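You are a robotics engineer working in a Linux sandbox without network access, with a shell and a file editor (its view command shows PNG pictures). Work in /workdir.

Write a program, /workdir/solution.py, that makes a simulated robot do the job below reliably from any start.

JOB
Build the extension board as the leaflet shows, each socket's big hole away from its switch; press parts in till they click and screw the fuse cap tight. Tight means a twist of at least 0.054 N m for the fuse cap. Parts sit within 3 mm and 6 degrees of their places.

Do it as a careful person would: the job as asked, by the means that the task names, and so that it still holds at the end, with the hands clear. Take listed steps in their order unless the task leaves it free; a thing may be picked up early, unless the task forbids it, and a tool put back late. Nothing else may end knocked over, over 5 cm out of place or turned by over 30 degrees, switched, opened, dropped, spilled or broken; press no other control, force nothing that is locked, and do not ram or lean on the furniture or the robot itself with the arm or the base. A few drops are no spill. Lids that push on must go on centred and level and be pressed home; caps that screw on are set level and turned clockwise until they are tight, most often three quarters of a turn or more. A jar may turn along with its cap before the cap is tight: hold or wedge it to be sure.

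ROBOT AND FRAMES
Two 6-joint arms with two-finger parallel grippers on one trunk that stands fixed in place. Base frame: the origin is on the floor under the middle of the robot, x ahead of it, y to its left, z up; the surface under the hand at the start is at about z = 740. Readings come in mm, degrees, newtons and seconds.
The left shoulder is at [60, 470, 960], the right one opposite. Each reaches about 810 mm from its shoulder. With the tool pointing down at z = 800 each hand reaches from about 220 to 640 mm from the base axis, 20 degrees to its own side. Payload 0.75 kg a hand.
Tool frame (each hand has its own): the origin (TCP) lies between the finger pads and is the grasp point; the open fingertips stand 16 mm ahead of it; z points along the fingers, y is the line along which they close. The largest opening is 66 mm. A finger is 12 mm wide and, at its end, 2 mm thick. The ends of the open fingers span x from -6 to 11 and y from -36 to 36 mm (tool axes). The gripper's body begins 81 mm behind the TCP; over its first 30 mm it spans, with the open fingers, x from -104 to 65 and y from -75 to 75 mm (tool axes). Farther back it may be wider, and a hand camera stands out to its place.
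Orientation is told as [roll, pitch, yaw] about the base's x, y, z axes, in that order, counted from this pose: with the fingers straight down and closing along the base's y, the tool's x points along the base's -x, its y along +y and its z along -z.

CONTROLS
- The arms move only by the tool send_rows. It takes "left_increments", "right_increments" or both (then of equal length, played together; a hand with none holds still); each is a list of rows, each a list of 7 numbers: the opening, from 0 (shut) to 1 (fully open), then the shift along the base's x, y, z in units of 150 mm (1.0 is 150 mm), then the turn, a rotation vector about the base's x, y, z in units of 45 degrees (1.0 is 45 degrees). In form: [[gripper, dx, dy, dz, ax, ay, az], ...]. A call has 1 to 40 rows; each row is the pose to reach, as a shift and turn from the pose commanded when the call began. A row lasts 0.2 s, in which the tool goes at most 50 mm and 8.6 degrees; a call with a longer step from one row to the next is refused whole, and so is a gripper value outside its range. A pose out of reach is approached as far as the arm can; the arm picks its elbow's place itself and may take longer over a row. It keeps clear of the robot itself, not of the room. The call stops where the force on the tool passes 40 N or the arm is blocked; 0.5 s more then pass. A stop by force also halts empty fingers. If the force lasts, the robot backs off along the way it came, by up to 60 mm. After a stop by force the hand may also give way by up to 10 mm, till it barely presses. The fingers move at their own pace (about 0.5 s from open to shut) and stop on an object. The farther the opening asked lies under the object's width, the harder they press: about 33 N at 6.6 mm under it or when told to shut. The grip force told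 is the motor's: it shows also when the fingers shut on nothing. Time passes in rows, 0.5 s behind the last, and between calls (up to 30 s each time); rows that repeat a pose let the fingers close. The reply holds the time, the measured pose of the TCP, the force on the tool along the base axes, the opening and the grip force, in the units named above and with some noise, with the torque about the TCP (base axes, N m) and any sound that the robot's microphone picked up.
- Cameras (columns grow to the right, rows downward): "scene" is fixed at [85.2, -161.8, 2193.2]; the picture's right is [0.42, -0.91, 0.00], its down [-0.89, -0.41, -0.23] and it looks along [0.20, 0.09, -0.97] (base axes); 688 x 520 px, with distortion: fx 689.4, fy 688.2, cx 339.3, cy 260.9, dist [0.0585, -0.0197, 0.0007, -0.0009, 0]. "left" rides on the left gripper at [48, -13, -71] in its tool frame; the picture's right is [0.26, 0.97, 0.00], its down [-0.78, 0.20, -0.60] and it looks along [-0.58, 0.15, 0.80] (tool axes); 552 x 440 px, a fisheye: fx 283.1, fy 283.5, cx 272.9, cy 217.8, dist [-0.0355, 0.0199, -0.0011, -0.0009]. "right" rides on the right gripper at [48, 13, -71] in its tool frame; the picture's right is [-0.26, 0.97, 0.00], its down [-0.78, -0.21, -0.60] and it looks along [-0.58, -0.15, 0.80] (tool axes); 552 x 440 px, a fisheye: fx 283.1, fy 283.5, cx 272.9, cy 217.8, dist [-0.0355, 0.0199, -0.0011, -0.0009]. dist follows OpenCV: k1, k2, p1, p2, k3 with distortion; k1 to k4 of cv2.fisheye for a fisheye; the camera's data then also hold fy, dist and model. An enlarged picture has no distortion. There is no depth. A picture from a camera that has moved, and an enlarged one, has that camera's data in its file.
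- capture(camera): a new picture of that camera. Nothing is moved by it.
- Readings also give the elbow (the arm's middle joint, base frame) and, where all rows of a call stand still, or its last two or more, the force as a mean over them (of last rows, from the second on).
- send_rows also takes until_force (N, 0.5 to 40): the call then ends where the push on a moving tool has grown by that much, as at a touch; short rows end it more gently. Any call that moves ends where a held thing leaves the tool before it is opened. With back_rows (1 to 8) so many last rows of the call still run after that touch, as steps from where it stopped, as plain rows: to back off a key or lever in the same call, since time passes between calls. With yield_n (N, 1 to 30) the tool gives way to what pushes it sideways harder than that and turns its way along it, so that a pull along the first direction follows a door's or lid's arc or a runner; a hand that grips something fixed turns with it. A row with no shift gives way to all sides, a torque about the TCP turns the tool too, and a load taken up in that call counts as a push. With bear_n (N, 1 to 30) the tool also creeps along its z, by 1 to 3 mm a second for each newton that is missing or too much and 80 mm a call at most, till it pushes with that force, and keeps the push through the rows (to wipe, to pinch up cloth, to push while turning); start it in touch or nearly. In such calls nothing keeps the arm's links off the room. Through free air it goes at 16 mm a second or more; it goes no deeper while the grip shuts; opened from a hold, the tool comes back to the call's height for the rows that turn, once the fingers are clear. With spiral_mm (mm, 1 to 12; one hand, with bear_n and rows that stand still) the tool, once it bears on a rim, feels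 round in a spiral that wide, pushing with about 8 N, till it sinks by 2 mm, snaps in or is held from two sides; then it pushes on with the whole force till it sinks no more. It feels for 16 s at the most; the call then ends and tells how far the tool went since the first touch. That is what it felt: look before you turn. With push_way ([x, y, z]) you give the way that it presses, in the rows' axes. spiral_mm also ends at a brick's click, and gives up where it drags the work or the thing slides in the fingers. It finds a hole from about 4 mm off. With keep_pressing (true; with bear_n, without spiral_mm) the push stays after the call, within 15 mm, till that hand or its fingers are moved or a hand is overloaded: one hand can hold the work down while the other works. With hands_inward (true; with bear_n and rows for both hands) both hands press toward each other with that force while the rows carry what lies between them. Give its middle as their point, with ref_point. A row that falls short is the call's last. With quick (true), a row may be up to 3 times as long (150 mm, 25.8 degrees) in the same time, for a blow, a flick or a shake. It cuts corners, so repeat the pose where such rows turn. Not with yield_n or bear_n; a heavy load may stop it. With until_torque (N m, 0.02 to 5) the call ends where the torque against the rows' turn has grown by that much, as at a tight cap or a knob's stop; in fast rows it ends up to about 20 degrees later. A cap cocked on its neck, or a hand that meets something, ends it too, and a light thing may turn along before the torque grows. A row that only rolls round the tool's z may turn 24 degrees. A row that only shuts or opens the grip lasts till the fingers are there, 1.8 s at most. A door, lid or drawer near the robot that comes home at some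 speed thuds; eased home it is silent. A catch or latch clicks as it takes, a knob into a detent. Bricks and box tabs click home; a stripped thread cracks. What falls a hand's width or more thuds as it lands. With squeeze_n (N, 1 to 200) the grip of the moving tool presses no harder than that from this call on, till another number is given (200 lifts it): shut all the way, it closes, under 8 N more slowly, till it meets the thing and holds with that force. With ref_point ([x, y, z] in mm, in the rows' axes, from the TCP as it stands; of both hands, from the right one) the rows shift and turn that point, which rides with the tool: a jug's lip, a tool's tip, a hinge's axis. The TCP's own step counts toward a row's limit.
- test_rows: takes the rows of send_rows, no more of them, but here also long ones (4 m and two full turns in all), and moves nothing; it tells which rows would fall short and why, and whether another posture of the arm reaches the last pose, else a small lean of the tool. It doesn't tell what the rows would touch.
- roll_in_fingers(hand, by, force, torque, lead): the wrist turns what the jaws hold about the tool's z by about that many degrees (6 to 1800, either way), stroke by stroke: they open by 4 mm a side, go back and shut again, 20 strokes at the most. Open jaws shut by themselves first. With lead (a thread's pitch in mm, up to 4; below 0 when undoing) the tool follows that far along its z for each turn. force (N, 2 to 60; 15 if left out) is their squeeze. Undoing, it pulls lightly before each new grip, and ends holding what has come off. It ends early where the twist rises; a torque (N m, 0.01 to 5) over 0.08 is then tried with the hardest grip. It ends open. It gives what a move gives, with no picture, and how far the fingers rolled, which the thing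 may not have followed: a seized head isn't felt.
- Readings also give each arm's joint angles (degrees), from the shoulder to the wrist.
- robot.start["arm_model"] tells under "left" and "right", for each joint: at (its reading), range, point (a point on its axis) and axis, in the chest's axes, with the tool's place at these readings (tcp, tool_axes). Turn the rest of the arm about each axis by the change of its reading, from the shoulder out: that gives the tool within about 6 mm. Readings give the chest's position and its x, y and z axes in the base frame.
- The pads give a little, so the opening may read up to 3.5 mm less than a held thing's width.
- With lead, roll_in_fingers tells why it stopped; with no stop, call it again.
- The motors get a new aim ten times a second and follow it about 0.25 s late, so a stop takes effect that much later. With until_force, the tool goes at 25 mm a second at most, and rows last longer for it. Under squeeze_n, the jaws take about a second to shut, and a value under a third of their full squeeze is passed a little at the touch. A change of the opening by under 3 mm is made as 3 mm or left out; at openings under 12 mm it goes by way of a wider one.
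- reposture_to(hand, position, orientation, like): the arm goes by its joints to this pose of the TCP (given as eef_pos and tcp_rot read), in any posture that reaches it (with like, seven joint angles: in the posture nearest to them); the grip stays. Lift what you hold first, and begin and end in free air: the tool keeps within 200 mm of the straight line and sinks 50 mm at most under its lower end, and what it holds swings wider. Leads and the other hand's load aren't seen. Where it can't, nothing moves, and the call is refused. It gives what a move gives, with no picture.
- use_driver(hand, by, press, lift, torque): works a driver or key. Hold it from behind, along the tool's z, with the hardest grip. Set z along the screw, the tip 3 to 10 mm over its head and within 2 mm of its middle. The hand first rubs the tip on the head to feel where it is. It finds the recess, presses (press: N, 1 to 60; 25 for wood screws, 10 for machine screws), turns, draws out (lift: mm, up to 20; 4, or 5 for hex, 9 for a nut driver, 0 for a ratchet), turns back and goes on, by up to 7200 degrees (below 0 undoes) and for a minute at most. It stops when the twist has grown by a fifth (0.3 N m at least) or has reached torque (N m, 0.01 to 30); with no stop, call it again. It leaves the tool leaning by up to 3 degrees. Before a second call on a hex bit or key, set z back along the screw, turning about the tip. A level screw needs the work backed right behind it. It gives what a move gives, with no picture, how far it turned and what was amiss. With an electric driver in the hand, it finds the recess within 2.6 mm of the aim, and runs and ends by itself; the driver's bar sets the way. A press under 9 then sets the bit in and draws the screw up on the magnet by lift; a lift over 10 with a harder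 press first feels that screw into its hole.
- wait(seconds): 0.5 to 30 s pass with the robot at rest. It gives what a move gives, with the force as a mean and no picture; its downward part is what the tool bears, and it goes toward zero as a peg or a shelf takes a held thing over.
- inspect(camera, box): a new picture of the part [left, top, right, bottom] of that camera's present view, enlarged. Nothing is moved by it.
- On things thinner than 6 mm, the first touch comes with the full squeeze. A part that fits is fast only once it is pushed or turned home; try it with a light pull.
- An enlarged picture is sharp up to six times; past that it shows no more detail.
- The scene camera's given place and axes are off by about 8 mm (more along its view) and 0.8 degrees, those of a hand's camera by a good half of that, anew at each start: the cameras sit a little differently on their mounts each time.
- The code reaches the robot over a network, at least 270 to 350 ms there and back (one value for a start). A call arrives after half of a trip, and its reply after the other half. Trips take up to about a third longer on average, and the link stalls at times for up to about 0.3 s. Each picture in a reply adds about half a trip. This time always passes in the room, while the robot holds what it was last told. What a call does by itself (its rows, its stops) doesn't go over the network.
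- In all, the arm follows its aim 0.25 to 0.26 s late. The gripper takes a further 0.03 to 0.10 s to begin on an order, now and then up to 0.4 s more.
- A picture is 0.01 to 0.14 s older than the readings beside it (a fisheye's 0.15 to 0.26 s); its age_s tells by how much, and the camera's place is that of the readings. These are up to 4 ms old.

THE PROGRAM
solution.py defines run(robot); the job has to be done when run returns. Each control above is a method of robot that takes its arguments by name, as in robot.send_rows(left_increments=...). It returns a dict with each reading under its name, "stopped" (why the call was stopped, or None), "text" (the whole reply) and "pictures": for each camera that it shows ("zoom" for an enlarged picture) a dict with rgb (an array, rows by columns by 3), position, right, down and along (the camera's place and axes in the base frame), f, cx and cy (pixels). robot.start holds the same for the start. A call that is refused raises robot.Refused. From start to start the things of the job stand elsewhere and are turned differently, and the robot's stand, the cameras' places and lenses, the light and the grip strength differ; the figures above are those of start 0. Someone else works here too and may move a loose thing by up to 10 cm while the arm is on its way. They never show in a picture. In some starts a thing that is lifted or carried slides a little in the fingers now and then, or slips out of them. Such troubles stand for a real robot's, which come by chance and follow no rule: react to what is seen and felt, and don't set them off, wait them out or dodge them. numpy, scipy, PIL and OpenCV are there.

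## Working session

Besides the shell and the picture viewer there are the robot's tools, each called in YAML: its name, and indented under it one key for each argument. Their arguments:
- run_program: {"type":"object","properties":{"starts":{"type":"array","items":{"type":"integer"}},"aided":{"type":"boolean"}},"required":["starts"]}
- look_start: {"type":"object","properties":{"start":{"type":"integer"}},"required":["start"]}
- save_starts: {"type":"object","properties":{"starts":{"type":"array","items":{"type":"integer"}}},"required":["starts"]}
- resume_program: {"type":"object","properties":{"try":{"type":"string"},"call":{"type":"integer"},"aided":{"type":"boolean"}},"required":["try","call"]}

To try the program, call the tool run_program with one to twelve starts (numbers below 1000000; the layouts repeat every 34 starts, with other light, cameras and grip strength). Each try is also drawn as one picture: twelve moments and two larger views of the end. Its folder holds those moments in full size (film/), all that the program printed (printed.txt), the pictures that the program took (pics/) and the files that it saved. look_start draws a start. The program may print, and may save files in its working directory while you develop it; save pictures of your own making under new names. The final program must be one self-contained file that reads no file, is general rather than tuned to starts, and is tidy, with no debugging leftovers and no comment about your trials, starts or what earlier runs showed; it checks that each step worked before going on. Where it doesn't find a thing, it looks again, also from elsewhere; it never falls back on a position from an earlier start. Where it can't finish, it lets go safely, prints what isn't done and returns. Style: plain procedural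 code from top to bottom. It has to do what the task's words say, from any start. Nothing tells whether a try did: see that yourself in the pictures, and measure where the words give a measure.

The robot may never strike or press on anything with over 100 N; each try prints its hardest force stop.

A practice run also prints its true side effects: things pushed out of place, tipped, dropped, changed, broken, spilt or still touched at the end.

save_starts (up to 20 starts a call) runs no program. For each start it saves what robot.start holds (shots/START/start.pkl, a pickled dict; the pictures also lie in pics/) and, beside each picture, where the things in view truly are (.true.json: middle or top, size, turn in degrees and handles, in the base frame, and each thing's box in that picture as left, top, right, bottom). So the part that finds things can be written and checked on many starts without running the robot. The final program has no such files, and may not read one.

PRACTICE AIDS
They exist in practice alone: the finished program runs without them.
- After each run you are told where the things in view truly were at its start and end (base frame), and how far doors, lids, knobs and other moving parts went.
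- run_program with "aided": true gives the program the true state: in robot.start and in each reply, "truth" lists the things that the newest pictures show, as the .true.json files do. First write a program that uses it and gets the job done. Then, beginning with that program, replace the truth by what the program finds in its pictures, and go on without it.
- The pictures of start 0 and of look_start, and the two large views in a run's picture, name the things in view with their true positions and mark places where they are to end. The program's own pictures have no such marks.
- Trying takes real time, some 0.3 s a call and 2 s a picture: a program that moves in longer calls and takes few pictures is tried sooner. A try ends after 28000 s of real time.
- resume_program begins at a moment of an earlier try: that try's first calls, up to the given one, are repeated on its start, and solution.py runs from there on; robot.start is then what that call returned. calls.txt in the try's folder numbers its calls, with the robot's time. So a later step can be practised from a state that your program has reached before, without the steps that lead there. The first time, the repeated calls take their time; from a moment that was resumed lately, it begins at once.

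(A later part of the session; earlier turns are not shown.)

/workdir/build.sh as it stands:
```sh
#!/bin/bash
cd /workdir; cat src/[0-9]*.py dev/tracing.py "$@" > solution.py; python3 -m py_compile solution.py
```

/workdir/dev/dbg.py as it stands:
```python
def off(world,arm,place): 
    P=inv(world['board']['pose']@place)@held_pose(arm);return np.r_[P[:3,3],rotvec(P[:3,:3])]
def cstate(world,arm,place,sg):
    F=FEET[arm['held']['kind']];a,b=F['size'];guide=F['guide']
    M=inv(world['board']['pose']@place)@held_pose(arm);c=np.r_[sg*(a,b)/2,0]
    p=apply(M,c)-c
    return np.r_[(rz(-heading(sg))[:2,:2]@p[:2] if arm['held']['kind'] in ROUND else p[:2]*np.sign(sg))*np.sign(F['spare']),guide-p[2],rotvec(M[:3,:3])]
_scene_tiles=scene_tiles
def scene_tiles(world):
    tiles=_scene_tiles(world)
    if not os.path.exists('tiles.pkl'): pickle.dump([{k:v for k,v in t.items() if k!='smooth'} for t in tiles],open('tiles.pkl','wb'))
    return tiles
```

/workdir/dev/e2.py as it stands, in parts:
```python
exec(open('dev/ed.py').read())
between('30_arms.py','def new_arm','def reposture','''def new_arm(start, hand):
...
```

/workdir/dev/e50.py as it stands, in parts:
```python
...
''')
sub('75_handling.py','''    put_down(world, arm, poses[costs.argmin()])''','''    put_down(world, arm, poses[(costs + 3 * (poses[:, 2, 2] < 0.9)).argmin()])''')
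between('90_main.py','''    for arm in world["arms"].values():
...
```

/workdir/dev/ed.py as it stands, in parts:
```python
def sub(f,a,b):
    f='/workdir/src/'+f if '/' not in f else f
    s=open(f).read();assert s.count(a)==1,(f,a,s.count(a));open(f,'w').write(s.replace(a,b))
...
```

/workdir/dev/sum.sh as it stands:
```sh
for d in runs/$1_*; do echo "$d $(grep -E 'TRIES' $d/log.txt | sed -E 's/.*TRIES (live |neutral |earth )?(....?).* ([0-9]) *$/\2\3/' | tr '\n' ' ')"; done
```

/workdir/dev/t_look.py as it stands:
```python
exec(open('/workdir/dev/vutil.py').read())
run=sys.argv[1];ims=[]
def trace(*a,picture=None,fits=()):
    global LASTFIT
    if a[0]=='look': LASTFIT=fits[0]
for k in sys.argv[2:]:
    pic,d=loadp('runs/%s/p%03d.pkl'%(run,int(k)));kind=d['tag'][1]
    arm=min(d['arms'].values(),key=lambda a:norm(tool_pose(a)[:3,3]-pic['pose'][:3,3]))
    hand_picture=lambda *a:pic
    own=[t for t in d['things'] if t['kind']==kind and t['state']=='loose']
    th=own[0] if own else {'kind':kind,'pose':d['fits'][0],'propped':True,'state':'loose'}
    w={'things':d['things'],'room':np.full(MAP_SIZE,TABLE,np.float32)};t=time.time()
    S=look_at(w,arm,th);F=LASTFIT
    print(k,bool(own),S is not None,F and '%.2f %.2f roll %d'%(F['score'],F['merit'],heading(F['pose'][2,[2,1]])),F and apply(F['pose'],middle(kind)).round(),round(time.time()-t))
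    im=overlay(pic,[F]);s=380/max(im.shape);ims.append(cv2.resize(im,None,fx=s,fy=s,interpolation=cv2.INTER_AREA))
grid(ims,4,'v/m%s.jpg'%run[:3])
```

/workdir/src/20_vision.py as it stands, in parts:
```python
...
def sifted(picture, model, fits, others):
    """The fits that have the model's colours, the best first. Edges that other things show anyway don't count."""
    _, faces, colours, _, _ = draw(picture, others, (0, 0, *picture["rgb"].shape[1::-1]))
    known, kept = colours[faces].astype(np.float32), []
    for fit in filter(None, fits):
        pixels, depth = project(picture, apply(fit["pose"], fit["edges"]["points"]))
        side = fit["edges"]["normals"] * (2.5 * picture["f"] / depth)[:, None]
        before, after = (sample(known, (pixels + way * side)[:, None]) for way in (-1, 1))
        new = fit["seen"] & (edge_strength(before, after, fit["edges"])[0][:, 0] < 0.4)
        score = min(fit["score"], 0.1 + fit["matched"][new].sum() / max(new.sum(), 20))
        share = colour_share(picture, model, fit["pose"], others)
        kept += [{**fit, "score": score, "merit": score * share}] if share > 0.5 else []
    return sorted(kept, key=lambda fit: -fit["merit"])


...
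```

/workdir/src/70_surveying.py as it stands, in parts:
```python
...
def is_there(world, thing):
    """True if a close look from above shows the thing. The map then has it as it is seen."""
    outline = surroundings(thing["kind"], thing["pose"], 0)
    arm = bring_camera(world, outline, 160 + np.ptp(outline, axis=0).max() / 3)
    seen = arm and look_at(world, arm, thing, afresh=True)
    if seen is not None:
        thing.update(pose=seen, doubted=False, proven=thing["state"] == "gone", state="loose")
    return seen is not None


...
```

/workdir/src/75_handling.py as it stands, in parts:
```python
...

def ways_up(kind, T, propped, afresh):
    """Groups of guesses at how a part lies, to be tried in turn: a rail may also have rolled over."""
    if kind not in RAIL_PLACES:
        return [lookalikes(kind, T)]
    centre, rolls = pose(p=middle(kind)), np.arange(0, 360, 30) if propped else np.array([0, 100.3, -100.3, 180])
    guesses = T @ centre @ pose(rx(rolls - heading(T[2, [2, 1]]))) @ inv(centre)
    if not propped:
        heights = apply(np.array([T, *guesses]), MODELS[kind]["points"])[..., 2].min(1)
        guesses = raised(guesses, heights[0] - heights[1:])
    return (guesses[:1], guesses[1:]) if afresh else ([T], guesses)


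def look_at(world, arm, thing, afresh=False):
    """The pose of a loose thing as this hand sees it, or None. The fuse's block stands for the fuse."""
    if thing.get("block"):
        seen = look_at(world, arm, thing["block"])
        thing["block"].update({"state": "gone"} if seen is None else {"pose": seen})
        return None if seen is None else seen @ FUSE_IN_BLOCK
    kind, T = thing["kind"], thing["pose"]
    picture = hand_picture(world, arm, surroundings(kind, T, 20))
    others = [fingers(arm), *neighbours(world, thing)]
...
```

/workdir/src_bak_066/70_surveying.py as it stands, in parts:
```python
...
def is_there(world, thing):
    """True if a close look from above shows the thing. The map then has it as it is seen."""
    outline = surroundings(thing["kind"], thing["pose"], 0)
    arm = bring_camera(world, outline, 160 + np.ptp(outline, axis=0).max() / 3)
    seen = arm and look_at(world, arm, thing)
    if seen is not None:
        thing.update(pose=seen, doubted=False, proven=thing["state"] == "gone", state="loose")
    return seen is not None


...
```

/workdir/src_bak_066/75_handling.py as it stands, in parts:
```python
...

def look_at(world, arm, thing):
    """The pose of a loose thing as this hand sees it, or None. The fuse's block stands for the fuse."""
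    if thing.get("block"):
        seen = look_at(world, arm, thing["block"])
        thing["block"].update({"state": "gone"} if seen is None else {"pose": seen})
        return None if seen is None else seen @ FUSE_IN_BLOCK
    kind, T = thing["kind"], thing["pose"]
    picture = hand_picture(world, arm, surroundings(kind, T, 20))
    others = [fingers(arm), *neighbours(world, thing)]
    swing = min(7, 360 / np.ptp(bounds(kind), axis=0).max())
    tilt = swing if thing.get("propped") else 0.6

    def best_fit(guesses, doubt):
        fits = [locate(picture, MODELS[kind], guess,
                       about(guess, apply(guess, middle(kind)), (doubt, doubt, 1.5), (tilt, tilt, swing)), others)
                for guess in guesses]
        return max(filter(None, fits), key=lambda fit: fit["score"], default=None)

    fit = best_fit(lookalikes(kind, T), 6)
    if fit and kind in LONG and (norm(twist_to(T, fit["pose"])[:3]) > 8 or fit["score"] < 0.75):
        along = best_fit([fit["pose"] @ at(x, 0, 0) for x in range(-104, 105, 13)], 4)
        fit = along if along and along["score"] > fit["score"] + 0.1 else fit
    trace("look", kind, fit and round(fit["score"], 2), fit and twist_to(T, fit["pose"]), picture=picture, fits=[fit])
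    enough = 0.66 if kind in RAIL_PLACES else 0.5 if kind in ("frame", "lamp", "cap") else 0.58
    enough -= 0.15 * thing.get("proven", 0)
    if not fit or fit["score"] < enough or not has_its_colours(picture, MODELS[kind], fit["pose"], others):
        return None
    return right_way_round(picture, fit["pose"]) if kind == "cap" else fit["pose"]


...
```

View /workdir/v/m.jpg

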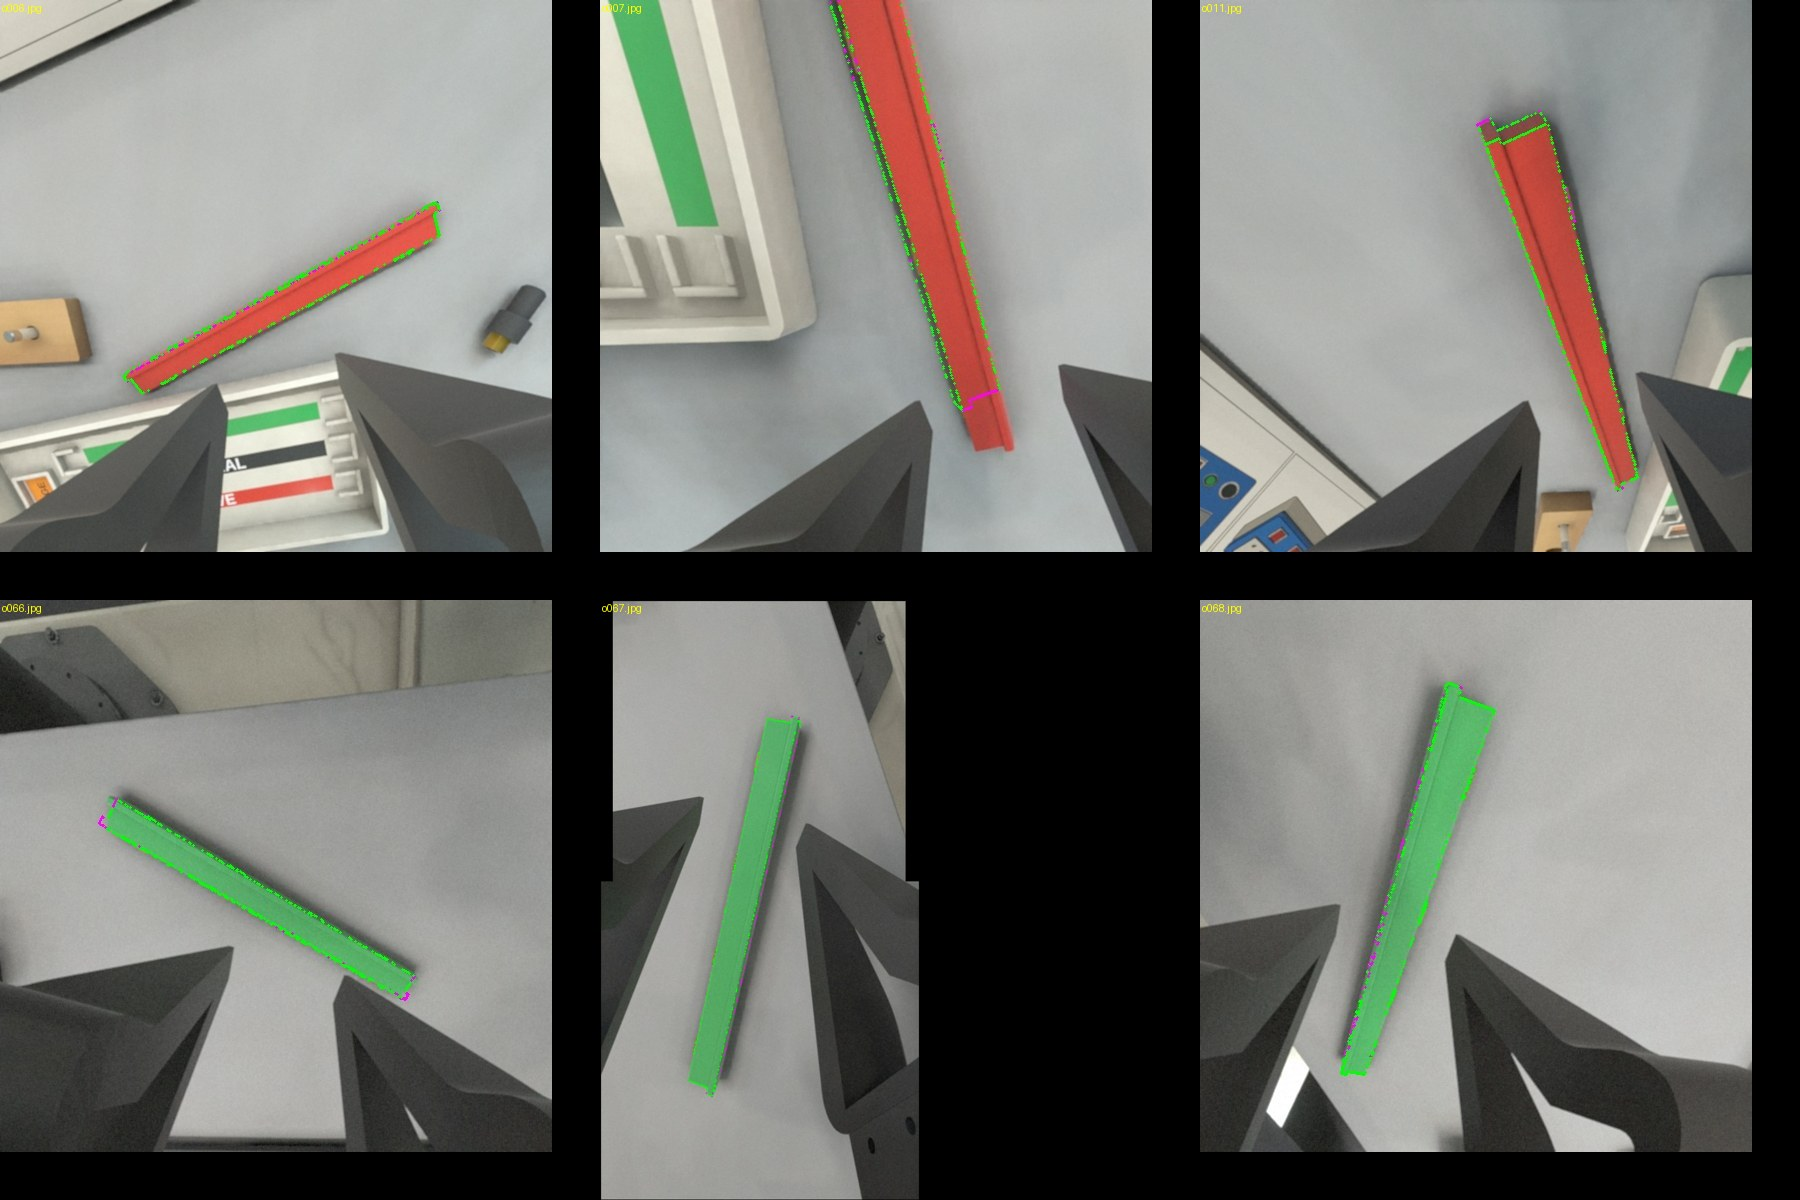

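```bash
cd /workdir && cat > /tmp/e.py <<'EOF'
exec(open('dev/ed.py').read())
sub('75_handling.py','def ways_up(kind, T, propped, afresh):','def ways_up(kind, T, propped):')
sub('75_handling.py','    return (guesses[:1], guesses[1:]) if afresh else ([T], guesses)\n','    return guesses[:1], guesses[1:]\n')
sub('75_handling.py','def look_at(world, arm, thing, afresh=False):','def look_at(world, arm, thing):')
sub('75_handling.py','ways_up(kind, T, propped, afresh):\n        fit','ways_up(kind, T, propped):\n        fit')
sub('70_surveying.py','seen = arm and look_at(world, arm, thing, afresh=True)','seen = arm and look_at(world, arm, thing)')
sub('20_vision.py','''        kept += [{**fit, "score": score, "merit": score * share}] if share > 0.5 else []
''','''        ends = fit["seen"] & (np.abs(fit["edges"]["points"][:, 0]) > 95)
        whole = (fit["matched"][ends].sum() + 10) / (ends.sum() + 10)
        kept += [{**fit, "score": score, "merit": score * share * np.sqrt(whole)}] if share > 0.5 else []
''')
EOF
python3 /tmp/e.py; cat dev/vutil.py | head -20; python3 dev/t_look.py 070_start47 6 7 8 9 10 11 12 13 14 15 16 18 19 28 29 52 66 67 68 45 46 47
```

```text
import json,sys,pickle,time
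from PIL import Image
import os,glob
for f in sorted(glob.glob('/workdir/src/[0-9]*.py')):
    exec(compile(open(f).read(),f,'exec'))
np.set_printoptions(precision=2,suppress=True,linewidth=200)
def mkpic(p):
    rgb=p['rgb']
    return {'rgb':rgb,'f':p['f'],'centre':np.array([p['cx'],p['cy']])-0.5,'smooth':cv2.GaussianBlur(rgb.astype(np.float32),(0,0),1.0),
      'pose':pose(Rotation.from_matrix(np.array([p['right'],p['down'],p['along']]).T).as_matrix(),p['position'])}
def loadpic(f):
    p=json.load(open(f[:-4]+'.json'));p['rgb']=np.array(Image.open(f).convert('RGB'));return mkpic(p)
def overlay(pic,fits,gamma=.7):
    im=(255*(pic['rgb']/255.)**gamma).astype(np.uint8)
    for r in fits:
        if r is None: continue
        px=project(pic,apply(r['pose'],r['edges']['points']))[0]
        for (u,v),m in zip(px,r['matched']):
            cv2.circle(im,(int(round(u)),int(round(v))),1,(0,255,0) if m>.5 else (255,0,255),-1)
    return im
6 False True 0.84 0.69 roll 85 [512.  -3. 747.] 4
7 True True 0.66 0.54 roll 99 [512.  -6. 742.] 13
8 True True 0.92 0.65 roll -97 [512.   1. 757.] 11
9 False True 0.89 0.60 roll 139 [512.  -5. 747.] 3
10 True True 0.55 0.48 roll -179 [511.   4. 756.] 11
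11 True True 0.94 0.82 roll 98 [512.  -7. 747.] 12
12 True True 0.55 0.46 roll -179 [512.   2. 750.] 13
13 True True 0.76 0.65 roll 99 [512.  -3. 750.] 12
14 True True 0.65 0.55 roll 99 [512.  -4. 746.] 13
15 True True 0.93 0.80 roll 99 [513.  -7. 747.] 12
16 True True 0.62 0.55 roll 99 [512.  -4. 745.] 14
18 False False 0.56 0.29 roll -60 [548.  -5. 748.] 6
19 True True 0.80 0.56 roll 99 [549.  -2. 746.] 1
28 False True 0.99 0.92 roll 90 [411. 397. 745.] 3
29 True True 0.86 0.75 roll 98 [410. 397. 745.] 9
52 False True 0.96 0.77 roll 0 [499. -36. 749.] 0
66 False True 0.95 0.88 roll 85 [276. 457. 745.] 8
67 True True 0.89 0.83 roll 98 [276. 457. 745.] 13
68 True True 0.79 0.74 roll 99 [275. 457. 745.] 6
45 True True 0.85 0.72 roll 0 [290. 475. 749.] 5
46 True True 0.81 0.55 roll 0 [291. 475. 749.] 6
47 True True 0.87 0.78 roll 0 [290. 474. 748.] 0
```

```bash
cd /workdir && ./build.sh dev/dbg.py && rm -rf src_bak_070 && cp -r src src_bak_070 && grep -n "^def run" solution.py
```

```text
2526:def run(robot):
```

run_program:
  starts: [56,58,59,60,62,65,66,68,69,70,71,72]

```text
start 56: the program ran to its end; ended at 2286 s after 994 calls; force stops 0; side effects: none; picture: runs/071_start56/film.png
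truly, at the start (base frame, mm): board shell middle [439.0, 207.0, 757.0], turned -90.0 degrees; earth rail middle [438.0, 529.0, 748.0], turned 104.0 degrees; neutral rail middle [369.0, 470.0, 748.0], turned -84.0 degrees; live rail middle [304.0, 587.0, 748.0], turned 85.0 degrees; surge guard middle [607.0, -88.0, 748.0], turned -169.0 degrees; grid frame middle [624.0, 533.0, 746.0], turned 102.0 degrees; socket module middle [268.0, 406.0, 754.0], turned 177.0 degrees; switch module middle [319.0, -131.0, 751.0], turned 140.0 degrees; socket module middle [311.0, 246.0, 754.0], turned 12.0 degrees; switch module middle [611.0, -6.0, 751.0], turned -73.0 degrees; socket module middle [304.0, 152.0, 754.0], turned 96.0 degrees; switch module middle [322.0, -218.0, 751.0], turned 139.0 degrees; socket module middle [315.0, -9.0, 754.0], turned 47.0 degrees; switch module middle [258.0, -122.0, 751.0], turned 12.0 degrees; charging module middle [245.0, -41.0, 751.0], turned -27.0 degrees; pilot lamp middle [385.0, 25.0, 747.0], turned -3.0 degrees
truly, at the end (base frame, mm): board shell middle [443.0, 202.0, 757.0], turned -92.0 degrees; earth rail middle [469.0, 181.0, 754.0], turned -92.0 degrees; neutral rail middle [442.0, 182.0, 754.0], turned -92.0 degrees; live rail middle [415.0, 183.0, 754.0], turned -92.0 degrees; grid frame middle [443.0, 202.0, 775.0], turned -92.0 degrees; socket module middle [463.0, 101.0, 778.0], turned -92.0 degrees; switch module middle [413.0, 207.0, 778.0], turned 88.0 degrees; socket module middle [465.0, 153.0, 778.0], turned -92.0 degrees; switch module middle [410.0, 103.0, 778.0], turned 87.0 degrees; socket module middle [467.0, 205.0, 778.0], turned -92.0 degrees; switch module middle [415.0, 259.0, 778.0], turned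 -93.0 degrees; socket module middle [469.0, 257.0, 778.0], turned -91.0 degrees; switch module middle [411.0, 155.0, 778.0], turned 88.0 degrees; charging module middle [470.0, 307.0, 778.0], turned -91.0 degrees; pilot lamp middle [416.0, 289.0, 779.0], turned -43.0 degrees; fuse holder middle [416.0, 316.0, 782.0], turned 63.0 degrees
Setback: the frame has slipped out of the fingers.
The extension board is built and its fuse cap is tight.

start 58: the program ran to its end; ended at 2345 s after 1077 calls; force stops 0; side effects: none; picture: runs/071_start58/film.png
truly, at the start (base frame, mm): board shell middle [461.0, 238.0, 757.0], turned 88.0 degrees; earth rail middle [435.0, 520.0, 748.0], turned -96.0 degrees; neutral rail middle [377.0, 536.0, 748.0], turned 78.0 degrees; live rail middle [280.0, 472.0, 748.0], turned -90.0 degrees; surge guard middle [284.0, -215.0, 748.0], turned 3.0 degrees; grid frame middle [703.0, 516.0, 746.0], turned -152.0 degrees; socket module middle [335.0, 159.0, 754.0], turned -13.0 degrees; switch module middle [594.0, -37.0, 751.0], turned 32.0 degrees; socket module middle [620.0, 318.0, 754.0], turned -19.0 degrees; switch module middle [517.0, -185.0, 751.0], turned 142.0 degrees; socket module middle [295.0, -48.0, 754.0], turned -83.0 degrees; switch module middle [358.0, -327.0, 751.0], turned -132.0 degrees; socket module middle [315.0, 79.0, 754.0], turned -170.0 degrees; switch module middle [461.0, -263.0, 751.0], turned -114.0 degrees; charging module middle [346.0, 22.0, 751.0], turned 83.0 degrees; pilot lamp middle [298.0, 258.0, 747.0], turned 131.0 degrees
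truly, at the end (base frame, mm): board shell middle [466.0, 239.0, 757.0], turned 87.0 degrees; earth rail middle [440.0, 260.0, 754.0], turned -93.0 degrees; neutral rail middle [467.0, 258.0, 754.0], turned 87.0 degrees; live rail middle [494.0, 257.0, 754.0], turned -93.0 degrees; surge guard middle [460.0, 131.0, 754.0], turned 87.0 degrees; grid frame middle [466.0, 239.0, 775.0], turned 87.0 degrees; socket module middle [439.0, 184.0, 778.0], turned 87.0 degrees; switch module middle [501.0, 337.0, 778.0], turned 88.0 degrees; socket module middle [447.0, 340.0, 778.0], turned 87.0 degrees; switch module middle [499.0, 285.0, 778.0], turned 86.0 degrees; socket module middle [442.0, 236.0, 778.0], turned 87.0 degrees; switch module middle [496.0, 233.0, 778.0], turned -94.0 degrees; socket module middle [445.0, 288.0, 778.0], turned 87.0 degrees; switch module middle [493.0, 181.0, 778.0], turned 87.0 degrees; charging module middle [436.0, 134.0, 778.0], turned 86.0 degrees; pilot lamp middle [491.0, 151.0, 779.0], turned 98.0 degrees
Setback: the fingers haven't shut on the surge guard.
Setback: the frame has slipped out of the fingers.
Setback: the socket has slid in the fingers.
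The extension board is built and its fuse cap is tight.

start 59: the program ran to its end; ended at 1977 s after 902 calls; force stops 0; side effects: none; picture: runs/071_start59/film.png
truly, at the start (base frame, mm): board shell middle [435.0, 180.0, 757.0], turned -90.0 degrees; earth rail middle [361.0, 487.0, 748.0], turned -89.0 degrees; neutral rail middle [312.0, 405.0, 748.0], turned -90.0 degrees; live rail middle [261.0, 490.0, 748.0], turned -98.0 degrees; cartridge fuse middle [572.0, 163.0, 760.0], turned -102.0 degrees; surge guard middle [368.0, -69.0, 748.0], turned 167.0 degrees; grid frame middle [478.0, 509.0, 746.0], turned -97.0 degrees; socket module middle [241.0, 339.0, 754.0], turned -7.0 degrees; switch module middle [328.0, 163.0, 751.0], turned 21.0 degrees; socket module middle [263.0, 235.0, 754.0], turned 129.0 degrees; switch module middle [253.0, -309.0, 751.0], turned 163.0 degrees; socket module middle [323.0, 69.0, 754.0], turned -89.0 degrees; switch module middle [285.0, -236.0, 751.0], turned -32.0 degrees; socket module middle [293.0, -9.0, 754.0], turned 129.0 degrees; switch module middle [336.0, -340.0, 751.0], turned 73.0 degrees; charging module middle [347.0, -240.0, 751.0], turned -48.0 degrees
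truly, at the end (base frame, mm): board shell middle [441.0, 175.0, 757.0], turned -90.0 degrees; earth rail middle [468.0, 155.0, 754.0], turned 90.0 degrees; neutral rail middle [441.0, 155.0, 754.0], turned -90.0 degrees; live rail middle [414.0, 156.0, 754.0], turned 90.0 degrees; cartridge fuse middle [411.0, 289.0, 796.0], turned 67.0 degrees; surge guard middle [441.0, 284.0, 754.0], turned -90.0 degrees; grid frame middle [441.0, 175.0, 775.0], turned -90.0 degrees; socket module middle [465.0, 75.0, 778.0], turned -90.0 degrees; switch module middle [411.0, 231.0, 778.0], turned 89.0 degrees; socket module middle [465.0, 127.0, 778.0], turned -90.0 degrees; switch module middle [411.0, 127.0, 778.0], turned 90.0 degrees; socket module middle [465.0, 179.0, 778.0], turned -90.0 degrees; switch module middle [411.0, 75.0, 778.0], turned 89.0 degrees; socket module middle [465.0, 231.0, 778.0], turned -90.0 degrees; switch module middle [411.0, 179.0, 778.0], turned 89.0 degrees; charging module middle [465.0, 281.0, 778.0], turned -90.0 degrees
The extension board is built and its fuse cap is tight.

start 60: the program ran to its end; ended at 2339 s after 1020 calls; force stops 0; side effects: none; picture: runs/071_start60/film.png
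truly, at the start (base frame, mm): board shell middle [438.0, 186.0, 757.0], turned -88.0 degrees; earth rail middle [364.0, 504.0, 748.0], turned -94.0 degrees; neutral rail middle [300.0, 485.0, 748.0], turned -83.0 degrees; live rail middle [240.0, 587.0, 748.0], turned -84.0 degrees; cartridge fuse middle [559.0, 141.0, 760.0], turned -100.0 degrees; surge guard middle [313.0, -308.0, 748.0], turned -19.0 degrees; grid frame middle [548.0, 499.0, 746.0], turned -166.0 degrees; socket module middle [332.0, 326.0, 754.0], turned 168.0 degrees; switch module middle [593.0, -111.0, 751.0], turned -155.0 degrees; socket module middle [252.0, 271.0, 754.0], turned -13.0 degrees; switch module middle [607.0, -18.0, 751.0], turned 65.0 degrees; socket module middle [304.0, 58.0, 754.0], turned 26.0 degrees; switch module middle [325.0, -225.0, 751.0], turned 96.0 degrees; socket module middle [579.0, 46.0, 754.0], turned 82.0 degrees; switch module middle [500.0, -300.0, 751.0], turned 127.0 degrees; charging module middle [279.0, -86.0, 751.0], turned -75.0 degrees
truly, at the end (base frame, mm): board shell middle [440.0, 181.0, 757.0], turned -90.0 degrees; earth rail middle [467.0, 161.0, 754.0], turned -90.0 degrees; neutral rail middle [440.0, 161.0, 754.0], turned -90.0 degrees; live rail middle [413.0, 161.0, 754.0], turned -90.0 degrees; grid frame middle [440.0, 181.0, 775.0], turned -90.0 degrees; socket module middle [464.0, 185.0, 778.0], turned -90.0 degrees; switch module middle [410.0, 133.0, 778.0], turned 90.0 degrees; socket module middle [464.0, 133.0, 778.0], turned -89.0 degrees; switch module middle [411.0, 81.0, 778.0], turned -89.0 degrees; socket module middle [463.0, 237.0, 778.0], turned -89.0 degrees; switch module middle [410.0, 185.0, 778.0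], turned 90.0 degrees; socket module middle [465.0, 81.0, 778.0], turned -90.0 degrees; switch module middle [409.0, 237.0, 778.0], turned -90.0 degrees; charging module middle [463.0, 287.0, 778.0], turned -89.0 degrees; pilot lamp middle [409.0, 267.0, 779.0], turned -141.0 degrees; fuse holder middle [409.0, 294.0, 782.0], turned 96.0 degrees
Setback: the frame has slid in the fingers.
Setback: the frame has slipped out of the fingers.
Setback: the frame isn't where it was.
Setback: the socket has slid in the fingers.
The extension board is built and its fuse cap is tight.

start 62: the program ran to its end; ended at 2554 s after 1146 calls; force stops 1, the hardest at 43 N; side effects: none; picture: runs/071_start62/film.png
truly, at the start (base frame, mm): board shell middle [444.0, 40.0, 757.0], turned 90.0 degrees; earth rail middle [364.0, 218.0, 748.0], turned -91.0 degrees; neutral rail middle [590.0, 338.0, 748.0], turned -102.0 degrees; live rail middle [275.0, 352.0, 748.0], turned -95.0 degrees; surge guard middle [417.0, -156.0, 748.0], turned -48.0 degrees; grid frame middle [465.0, 359.0, 746.0], turned -94.0 degrees; socket module middle [279.0, 204.0, 754.0], turned -98.0 degrees; switch module middle [619.0, -144.0, 751.0], turned -92.0 degrees; socket module middle [323.0, 32.0, 754.0], turned -99.0 degrees; switch module middle [336.0, -135.0, 751.0], turned 165.0 degrees; socket module middle [249.0, -12.0, 754.0], turned -76.0 degrees; switch module middle [251.0, -299.0, 751.0], turned -129.0 degrees; socket module middle [257.0, -93.0, 754.0], turned -140.0 degrees; switch module middle [334.0, -358.0, 751.0], turned 17.0 degrees; charging module middle [267.0, -365.0, 751.0], turned -73.0 degrees; pilot lamp middle [624.0, 73.0, 747.0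], turned 53.0 degrees
truly, at the end (base frame, mm): board shell middle [447.0, 37.0, 757.0], turned 85.0 degrees; earth rail middle [421.0, 60.0, 754.0], turned 85.0 degrees; neutral rail middle [448.0, 57.0, 754.0], turned -95.0 degrees; live rail middle [475.0, 55.0, 754.0], turned 85.0 degrees; surge guard middle [437.0, -70.0, 754.0], turned -94.0 degrees; grid frame middle [447.0, 37.0, 775.0], turned 85.0 degrees; socket module middle [422.0, 36.0, 778.0], turned 85.0 degrees; switch module middle [485.0, 134.0, 778.0], turned 84.0 degrees; socket module middle [418.0, -16.0, 778.0], turned 85.0 degrees; switch module middle [472.0, -21.0, 778.0], turned -94.0 degrees; socket module middle [427.0, 87.0, 778.0], turned 85.0 degrees; switch module middle [481.0, 83.0, 778.0], turned -95.0 degrees; socket module middle [431.0, 139.0, 778.0], turned 85.0 degrees; switch module middle [476.0, 31.0, 778.0], turned -94.0 degrees; charging module middle [414.0, -66.0, 778.0], turned -94.0 degrees; pilot lamp middle [469.0, -51.0, 779.0], turned 103.0 degrees
Setback: the live rail doesn't go in.
Setback: the socket has slid in the fingers.
Setback: the socket has slid in the fingers.
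The extension board is built and its fuse cap is tight.

start 65: the program ran to its end; ended at 2291 s after 1070 calls; force stops 0; side effects: none; picture: runs/071_start65/film.png
truly, at the start (base frame, mm): board shell middle [435.0, 180.0, 757.0], turned -90.0 degrees; earth rail middle [370.0, 490.0, 748.0], turned -90.0 degrees; neutral rail middle [332.0, 452.0, 748.0], turned -92.0 degrees; live rail middle [295.0, 545.0, 748.0], turned 87.0 degrees; cartridge fuse middle [538.0, 69.0, 760.0], turned -89.0 degrees; surge guard middle [381.0, -132.0, 748.0], turned 17.0 degrees; grid frame middle [467.0, 482.0, 746.0], turned -90.0 degrees; socket module middle [278.0, 391.0, 754.0], turned 94.0 degrees; switch module middle [350.0, 10.0, 751.0], turned -62.0 degrees; socket module middle [331.0, 296.0, 754.0], turned 169.0 degrees; switch module middle [364.0, -285.0, 751.0], turned 70.0 degrees; socket module middle [315.0, 139.0, 754.0], turned -111.0 degrees; switch module middle [520.0, -41.0, 751.0], turned 172.0 degrees; socket module middle [262.0, 49.0, 754.0], turned -80.0 degrees; switch module middle [455.0, -67.0, 751.0], turned 90.0 degrees; charging module middle [284.0, -91.0, 751.0], turned -136.0 degrees
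truly, at the end (base frame, mm): board shell middle [438.0, 174.0, 757.0], turned -89.0 degrees; earth rail middle [466.0, 154.0, 754.0], turned -89.0 degrees; neutral rail middle [439.0, 153.0, 754.0], turned -89.0 degrees; live rail middle [412.0, 153.0, 754.0], turned -89.0 degrees; surge guard middle [437.0, 282.0, 754.0], turned -89.0 degrees; grid frame middle [438.0, 174.0, 775.0], turned -89.0 degrees; socket module middle [464.0, 74.0, 778.0], turned -90.0 degrees; switch module middle [409.0, 125.0, 778.0], turned 90.0 degrees; socket module middle [463.0, 126.0, 778.0], turned -89.0 degrees; switch module middle [408.0, 177.0, 778.0], turned 90.0 degrees; socket module middle [461.0, 230.0, 778.0], turned -89.0 degrees; switch module middle [410.0, 73.0, 778.0], turned -88.0 degrees; socket module middle [462.0, 178.0, 778.0], turned -89.0 degrees; switch module middle [407.0, 229.0, 778.0], turned 90.0 degrees; charging module middle [461.0, 280.0, 778.0], turned 90.0 degrees; pilot lamp middle [407.0, 259.0, 779.0], turned 73.0 degrees
Setback: the fingers haven't shut on the surge guard.
Setback: the switch has slid in the fingers.
The extension board is built and its fuse cap is tight.

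start 66: the program ran to its end; ended at 2363 s after 1040 calls; force stops 0; side effects: none; picture: runs/071_start66/film.png
truly, at the start (base frame, mm): board shell middle [435.0, 30.0, 757.0], turned -90.0 degrees; earth rail middle [386.0, 294.0, 748.0], turned 96.0 degrees; neutral rail middle [342.0, 337.0, 748.0], turned -93.0 degrees; live rail middle [254.0, 340.0, 748.0], turned -105.0 degrees; cartridge fuse middle [539.0, -72.0, 760.0], turned -90.0 degrees; surge guard middle [406.0, -309.0, 748.0], turned 0.0 degrees; grid frame middle [519.0, 366.0, 746.0], turned 83.0 degrees; socket module middle [308.0, 191.0, 754.0], turned -63.0 degrees; switch module middle [327.0, -239.0, 751.0], turned -41.0 degrees; socket module middle [254.0, 33.0, 754.0], turned -73.0 degrees; switch module middle [242.0, -327.0, 751.0], turned -13.0 degrees; socket module middle [317.0, -47.0, 754.0], turned -79.0 degrees; switch module middle [325.0, -356.0, 751.0], turned -86.0 degrees; socket module middle [330.0, 72.0, 754.0], turned -29.0 degrees; switch module middle [242.0, -453.0, 751.0], turned 22.0 degrees; charging module middle [382.0, -154.0, 751.0], turned -34.0 degrees
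truly, at the end (base frame, mm): board shell middle [434.0, 33.0, 757.0], turned -89.0 degrees; earth rail middle [462.0, 14.0, 754.0], turned -89.0 degrees; neutral rail middle [434.0, 14.0, 754.0], turned 91.0 degrees; live rail middle [408.0, 13.0, 754.0], turned -90.0 degrees; surge guard middle [433.0, 141.0, 754.0], turned -89.0 degrees; grid frame middle [434.0, 33.0, 775.0], turned -89.0 degrees; socket module middle [458.0, 90.0, 778.0], turned -89.0 degrees; switch module middle [404.0, 89.0, 778.0], turned 90.0 degrees; socket module middle [458.0, 38.0, 778.0], turned -89.0 degrees; switch module middle [405.0, -15.0, 778.0], turned -88.0 degrees; socket module middle [459.0, -14.0, 778.0], turned -89.0 degrees; switch module middle [404.0, 37.0, 778.0], turned -88.0 degrees; socket module middle [459.0, -66.0, 778.0], turned -89.0 degrees; switch module middle [405.0, -67.0, 778.0], turned -89.0 degrees; charging module middle [457.0, 140.0, 778.0], turned 90.0 degrees; pilot lamp middle [403.0, 119.0, 779.0], turned 122.0 degrees
Setback: the left arm was stopped: out of reach.
Setback: the frame lies outside its place.
Setback: the cap has slid in the fingers.
The extension board is built and its fuse cap is tight.

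start 68: the program ran to its end; ended at 2034 s after 919 calls; force stops 1, the hardest at 40 N; side effects: none; picture: runs/071_start68/film.png
truly, at the start (base frame, mm): board shell middle [438.0, 25.0, 757.0], turned -91.0 degrees; earth rail middle [377.0, 322.0, 748.0], turned -67.0 degrees; neutral rail middle [305.0, 364.0, 748.0], turned 87.0 degrees; live rail middle [247.0, 272.0, 748.0], turned 89.0 degrees; cartridge fuse middle [596.0, -76.0, 760.0], turned -77.0 degrees; surge guard middle [242.0, -253.0, 748.0], turned 26.0 degrees; grid frame middle [564.0, 445.0, 746.0], turned -69.0 degrees; socket module middle [594.0, 174.0, 754.0], turned 115.0 degrees; switch module middle [458.0, -195.0, 751.0], turned 3.0 degrees; socket module middle [311.0, 104.0, 754.0], turned -75.0 degrees; switch module middle [285.0, -402.0, 751.0], turned 12.0 degrees; socket module middle [333.0, 35.0, 754.0], turned 176.0 degrees; switch module middle [342.0, -306.0, 751.0], turned 134.0 degrees; socket module middle [325.0, -158.0, 754.0], turned 103.0 degrees; switch module middle [387.0, -382.0, 751.0], turned -23.0 degrees; charging module middle [303.0, -90.0, 751.0], turned -168.0 degrees
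truly, at the end (base frame, mm): board shell middle [443.0, 28.0, 757.0], turned -99.0 degrees; earth rail middle [467.0, 4.0, 754.0], turned 81.0 degrees; neutral rail middle [441.0, 8.0, 754.0], turned -99.0 degrees; live rail middle [414.0, 12.0, 754.0], turned -99.0 degrees; cartridge fuse middle [596.0, -76.0, 760.0], turned -77.0 degrees; surge guard middle [459.0, 134.0, 754.0], turned 82.0 degrees; grid frame middle [443.0, 28.0, 775.0], turned -98.0 degrees; socket module middle [452.0, -75.0, 778.0], turned -98.0 degrees; switch module middle [422.0, 87.0, 778.0], turned -97.0 degrees; socket module middle [467.0, 28.0, 778.0], turned -98.0 degrees; switch module middle [399.0, -67.0, 778.0], turned -97.0 degrees; socket module middle [475.0, 79.0, 778.0], turned -99.0 degrees; switch module middle [414.0, 36.0, 778.0], turned -99.0 degrees; socket module middle [460.0, -23.0, 778.0], turned -98.0 degrees; switch module middle [406.0, -16.0, 778.0], turned -98.0 degrees; charging module middle [482.0, 129.0, 778.0], turned 81.0 degrees
Setback: the neutral rail isn't where it was.
Setback: the right arm was stopped: stopped in row 3 (right hand): the force on the tool passed its limit at 40 N (the readings are from after the stop); the commanded pose is now the measured one.
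Setback: the fingers haven't shut on the cover.
Setback: no hand can get at the cover.
Setback: no hand can get at the cover.
Setback: no hand can get at the cover.
Setback: no hand can get at the cover.
Setback: no hand can get at the cover.
Setback: no hand can get at the cover.
Not done: cover, fuse, cap.

start 69: the program ran to its end; ended at 2043 s after 883 calls; force stops 0; side effects: none; picture: runs/071_start69/film.png
truly, at the start (base frame, mm): board shell middle [385.0, 230.0, 757.0], turned -90.0 degrees; earth rail middle [551.0, 478.0, 748.0], turned -101.0 degrees; neutral rail middle [327.0, 499.0, 748.0], turned -90.0 degrees; live rail middle [262.0, 538.0, 748.0], turned 89.0 degrees; cartridge fuse middle [491.0, 177.0, 760.0], turned -86.0 degrees; surge guard middle [273.0, 113.0, 748.0], turned -87.0 degrees; grid frame middle [445.0, 535.0, 746.0], turned -90.0 degrees; socket module middle [240.0, 386.0, 754.0], turned 95.0 degrees; switch module middle [234.0, 60.0, 751.0], turned 85.0 degrees; socket module middle [269.0, 275.0, 754.0], turned 29.0 degrees; switch module middle [488.0, 84.0, 751.0], turned 138.0 degrees; socket module middle [274.0, 171.0, 754.0], turned -104.0 degrees; switch module middle [334.0, -262.0, 751.0], turned 88.0 degrees; socket module middle [314.0, 7.0, 754.0], turned -5.0 degrees; switch module middle [355.0, -198.0, 751.0], turned -18.0 degrees; charging module middle [250.0, -77.0, 751.0], turned -134.0 degrees
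truly, at the end (base frame, mm): board shell middle [380.0, 230.0, 757.0], turned -89.0 degrees; earth rail middle [407.0, 210.0, 754.0], turned -89.0 degrees; neutral rail middle [380.0, 210.0, 754.0], turned 91.0 degrees; live rail middle [353.0, 210.0, 754.0], turned -89.0 degrees; cartridge fuse middle [348.0, 342.0, 796.0], turned -155.0 degrees; surge guard middle [378.0, 338.0, 754.0], turned -88.0 degrees; grid frame middle [380.0, 230.0, 775.0], turned -89.0 degrees; socket module middle [405.0, 130.0, 778.0], turned -89.0 degrees; switch module middle [351.0, 130.0, 778.0], turned -88.0 degrees; socket module middle [404.0, 182.0, 778.0], turned -89.0 degrees; switch module middle [350.0, 182.0, 778.0], turned -88.0 degrees; socket module middle [404.0, 234.0, 778.0], turned -89.0 degrees; switch module middle [350.0, 234.0, 778.0], turned -90.0 degrees; socket module middle [403.0, 286.0, 778.0], turned -89.0 degrees; switch module middle [349.0, 286.0, 778.0], turned -90.0 degrees; charging module middle [402.0, 336.0, 778.0], turned -89.0 degrees
Setback: the holder has slid in the fingers.
The extension board is built and its fuse cap is tight.

start 70: the program ran to its end; ended at 2220 s after 1010 calls; force stops 0; side effects: none; picture: runs/071_start70/film.png
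truly, at the start (base frame, mm): board shell middle [435.0, 130.0, 757.0], turned -90.0 degrees; earth rail middle [456.0, 516.0, 748.0], turned -104.0 degrees; neutral rail middle [371.0, 471.0, 748.0], turned -102.0 degrees; live rail middle [292.0, 434.0, 748.0], turned -77.0 degrees; cartridge fuse middle [570.0, 21.0, 760.0], turned -83.0 degrees; surge guard middle [268.0, 60.0, 748.0], turned -143.0 degrees; grid frame middle [608.0, 495.0, 746.0], turned -80.0 degrees; socket module middle [330.0, 250.0, 754.0], turned 134.0 degrees; switch module middle [395.0, -213.0, 751.0], turned 169.0 degrees; socket module middle [253.0, 154.0, 754.0], turned -78.0 degrees; switch module middle [345.0, 160.0, 751.0], turned 97.0 degrees; socket module middle [547.0, 248.0, 754.0], turned -90.0 degrees; switch module middle [377.0, -281.0, 751.0], turned -20.0 degrees; socket module middle [303.0, -13.0, 754.0], turned -87.0 degrees; switch module middle [252.0, -221.0, 751.0], turned -104.0 degrees; charging module middle [316.0, -258.0, 751.0], turned 28.0 degrees
truly, at the end (base frame, mm): board shell middle [438.0, 127.0, 757.0], turned -91.0 degrees; earth rail middle [465.0, 106.0, 754.0], turned 89.0 degrees; neutral rail middle [437.0, 107.0, 754.0], turned -91.0 degrees; live rail middle [410.0, 107.0, 754.0], turned -91.0 degrees; cartridge fuse middle [410.0, 241.0, 796.0], turned 179.0 degrees; surge guard middle [440.0, 235.0, 754.0], turned -92.0 degrees; grid frame middle [438.0, 127.0, 775.0], turned -91.0 degrees; socket module middle [461.0, 78.0, 778.0], turned -92.0 degrees; switch module middle [409.0, 183.0, 778.0], turned -92.0 degrees; socket module middle [460.0, 26.0, 778.0], turned -91.0 degrees; switch module middle [406.0, 27.0, 778.0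], turned 88.0 degrees; socket module middle [463.0, 182.0, 778.0], turned -91.0 degrees; switch module middle [408.0, 131.0, 778.0], turned -92.0 degrees; socket module middle [462.0, 130.0, 778.0], turned -90.0 degrees; switch module middle [407.0, 79.0, 778.0], turned 88.0 degrees; charging module middle [464.0, 232.0, 778.0], turned -90.0 degrees
Setback: the charger has slid in the fingers.
The extension board is built and its fuse cap is tight.

start 71: the program ran to its end; ended at 2309 s after 1012 calls; force stops 0; side effects: none; picture: runs/071_start71/film.png
truly, at the start (base frame, mm): board shell middle [485.0, 180.0, 757.0], turned -90.0 degrees; earth rail middle [408.0, 519.0, 748.0], turned -92.0 degrees; neutral rail middle [363.0, 493.0, 748.0], turned -88.0 degrees; live rail middle [314.0, 457.0, 748.0], turned -101.0 degrees; cartridge fuse middle [632.0, 182.0, 760.0], turned -97.0 degrees; surge guard middle [472.0, -258.0, 748.0], turned 163.0 degrees; grid frame middle [551.0, 574.0, 746.0], turned 84.0 degrees; socket module middle [604.0, 365.0, 754.0], turned -36.0 degrees; switch module middle [443.0, -130.0, 751.0], turned 41.0 degrees; socket module middle [373.0, 265.0, 754.0], turned 114.0 degrees; switch module middle [588.0, 91.0, 751.0], turned -159.0 degrees; socket module middle [329.0, 149.0, 754.0], turned -13.0 degrees; switch module middle [352.0, -316.0, 751.0], turned -67.0 degrees; socket module middle [300.0, 79.0, 754.0], turned -85.0 degrees; switch module middle [305.0, -218.0, 751.0], turned 121.0 degrees; charging module middle [383.0, -168.0, 751.0], turned -164.0 degrees
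truly, at the end (base frame, mm): board shell middle [487.0, 174.0, 757.0], turned -91.0 degrees; earth rail middle [514.0, 155.0, 754.0], turned 89.0 degrees; neutral rail middle [487.0, 154.0, 754.0], turned -91.0 degrees; live rail middle [460.0, 155.0, 754.0], turned -91.0 degrees; cartridge fuse middle [458.0, 288.0, 796.0], turned 138.0 degrees; surge guard middle [488.0, 282.0, 754.0], turned -91.0 degrees; grid frame middle [487.0, 174.0, 775.0], turned -91.0 degrees; socket module middle [511.0, 178.0, 778.0], turned -91.0 degrees; switch module middle [457.0, 127.0, 778.0], turned 88.0 degrees; socket module middle [510.0, 74.0, 778.0], turned -91.0 degrees; switch module middle [456.0, 75.0, 778.0], turned -90.0 degrees; socket module middle [511.0, 230.0, 778.0], turned -91.0 degrees; switch module middle [457.0, 179.0, 778.0], turned -91.0 degrees; socket module middle [511.0, 126.0, 778.0], turned -90.0 degrees; switch module middle [457.0, 231.0, 778.0], turned -91.0 degrees; charging module middle [512.0, 280.0, 778.0], turned -90.0 degrees
Setback: the charger has slid in the fingers.
Setback: the socket has slid in the fingers.
Setback: the lamp isn't where it was.
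The extension board is built and its fuse cap is tight.

start 72: the program ran to its end; ended at 2628 s after 1155 calls; force stops 0; side effects: none; picture: runs/071_start72/film.png
truly, at the start (base frame, mm): board shell middle [431.0, 94.0, 757.0], turned -88.0 degrees; earth rail middle [388.0, 455.0, 748.0], turned 94.0 degrees; neutral rail middle [319.0, 372.0, 748.0], turned 78.0 degrees; live rail middle [251.0, 344.0, 748.0], turned -93.0 degrees; cartridge fuse middle [549.0, 42.0, 760.0], turned -84.0 degrees; surge guard middle [337.0, -188.0, 748.0], turned 140.0 degrees; grid frame middle [502.0, 407.0, 746.0], turned -95.0 degrees; socket module middle [308.0, 0.0, 754.0], turned -20.0 degrees; switch module middle [432.0, -372.0, 751.0], turned 17.0 degrees; socket module middle [254.0, 163.0, 754.0], turned -102.0 degrees; switch module middle [440.0, -209.0, 751.0], turned -31.0 degrees; socket module middle [487.0, -107.0, 754.0], turned 86.0 degrees; switch module middle [340.0, -346.0, 751.0], turned -19.0 degrees; socket module middle [268.0, -77.0, 754.0], turned 37.0 degrees; switch module middle [274.0, -268.0, 751.0], turned -23.0 degrees; charging module middle [302.0, 93.0, 751.0], turned -173.0 degrees
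truly, at the end (base frame, mm): board shell middle [433.0, 99.0, 757.0], turned -87.0 degrees; earth rail middle [461.0, 80.0, 754.0], turned -87.0 degrees; neutral rail middle [435.0, 78.0, 754.0], turned -86.0 degrees; live rail middle [408.0, 77.0, 754.0], turned 93.0 degrees; surge guard middle [427.0, 207.0, 754.0], turned 94.0 degrees; grid frame middle [433.0, 99.0, 775.0], turned -87.0 degrees; socket module middle [457.0, 104.0, 778.0], turned -87.0 degrees; switch module middle [403.0, 101.0, 778.0], turned -85.0 degrees; socket module middle [454.0, 156.0, 778.0], turned -87.0 degrees; switch module middle [400.0, 153.0, 778.0], turned 92.0 degrees; socket module middle [463.0, 0.0, 778.0], turned -87.0 degrees; switch module middle [406.0, 49.0, 778.0], turned -85.0 degrees; socket module middle [460.0, 52.0, 778.0], turned -87.0 degrees; switch module middle [409.0, -3.0, 778.0], turned -86.0 degrees; charging module middle [451.0, 206.0, 778.0], turned -86.0 degrees; pilot lamp middle [398.0, 183.0, 779.0], turned 73.0 degrees
Setback: the left arm was stopped: out of reach.
Setback: the fingers haven't shut on the frame.
Setback: the frame has slipped out of the fingers.
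Setback: the socket has slid in the fingers.
Setback: the cover has slipped out of the fingers.
Setback: the cap has slid in the fingers.
The extension board is built and its fuse cap is tight.
```

```bash
cd /workdir && ls runs | tail -14 && bash dev/sum.sh 071 | cut -c1-220 | head -40
```

```text
069_start47
070_start47
071_start56
071_start58
071_start59
071_start60
071_start62
071_start65
071_start66
071_start68
071_start69
071_start70
071_start71
071_start72
runs/071_start56 rail1 rail1 rail1 surg1 fram1 char1 sock1 sock1 sock1 sock1 swit1 swit1 swit2 swit1 hold1 lamp4 cove1 fuse1 cap1 
runs/071_start58 rail1 rail1 rail1 surg1 fram1 char1 sock1 sock1 sock1 sock1 swit1 swit1 swit1 swit1 hold1 lamp1 cove1 fuse1 cap5 
runs/071_start59 rail1 rail1 rail1 surg1 fram2 char1 sock1 sock1 sock1 sock1 swit1 swit1 swit1 swit1 hold1 lamp2 cove1 fuse1 cap1 
runs/071_start60 rail1 rail1 rail1 surg1 fram1 char1 sock1 sock1 sock1 sock1 swit1 swit1 swit1 swit1 hold1 lamp1 cove1 fuse3 cap1 
runs/071_start62 rail1 rail1 rail2 surg1 fram2 char1 sock1 sock1 sock1 sock1 swit2 swit1 swit1 swit1 hold2 lamp2 cove1 fuse1 cap1 
runs/071_start65 rail1 rail2 rail1 surg1 fram2 char1 sock1 sock1 sock1 sock1 swit1 swit1 swit1 swit1 hold1 lamp2 cove1 fuse1 cap2 
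runs/071_start66 rail1 rail1 rail1 surg1 fram1 char1 sock1 sock1 sock2 sock1 swit1 swit1 swit1 swit1 hold1 lamp1 cove1 fuse2 cap1 
runs/071_start68 rail1 rail1 rail2 surg1 fram1 char1 sock1 sock1 sock1 sock1 swit2 swit1 swit1 swit1 hold1 lamp1 cove1 
runs/071_start69 rail1 rail1 rail1 surg1 fram1 char1 sock1 sock1 sock1 sock1 swit1 swit1 swit1 swit1 hold1 lamp1 cove1 fuse1 cap1 
runs/071_start70 rail1 rail1 rail1 surg1 fram3 char1 sock1 sock1 sock1 sock1 swit1 swit1 swit1 swit1 hold1 lamp1 cove1 fuse1 cap2 
runs/071_start71 rail1 rail2 rail1 surg1 fram1 char1 sock1 sock1 sock1 sock1 swit1 swit1 swit1 swit1 hold1 lamp1 cove1 fuse1 cap1 
runs/071_start72 rail1 rail1 rail1 surg2 char1 sock1 sock1 sock1 sock1 swit1 swit1 swit1 swit1 hold2 lamp1 cove2 fuse1 cap1 
```

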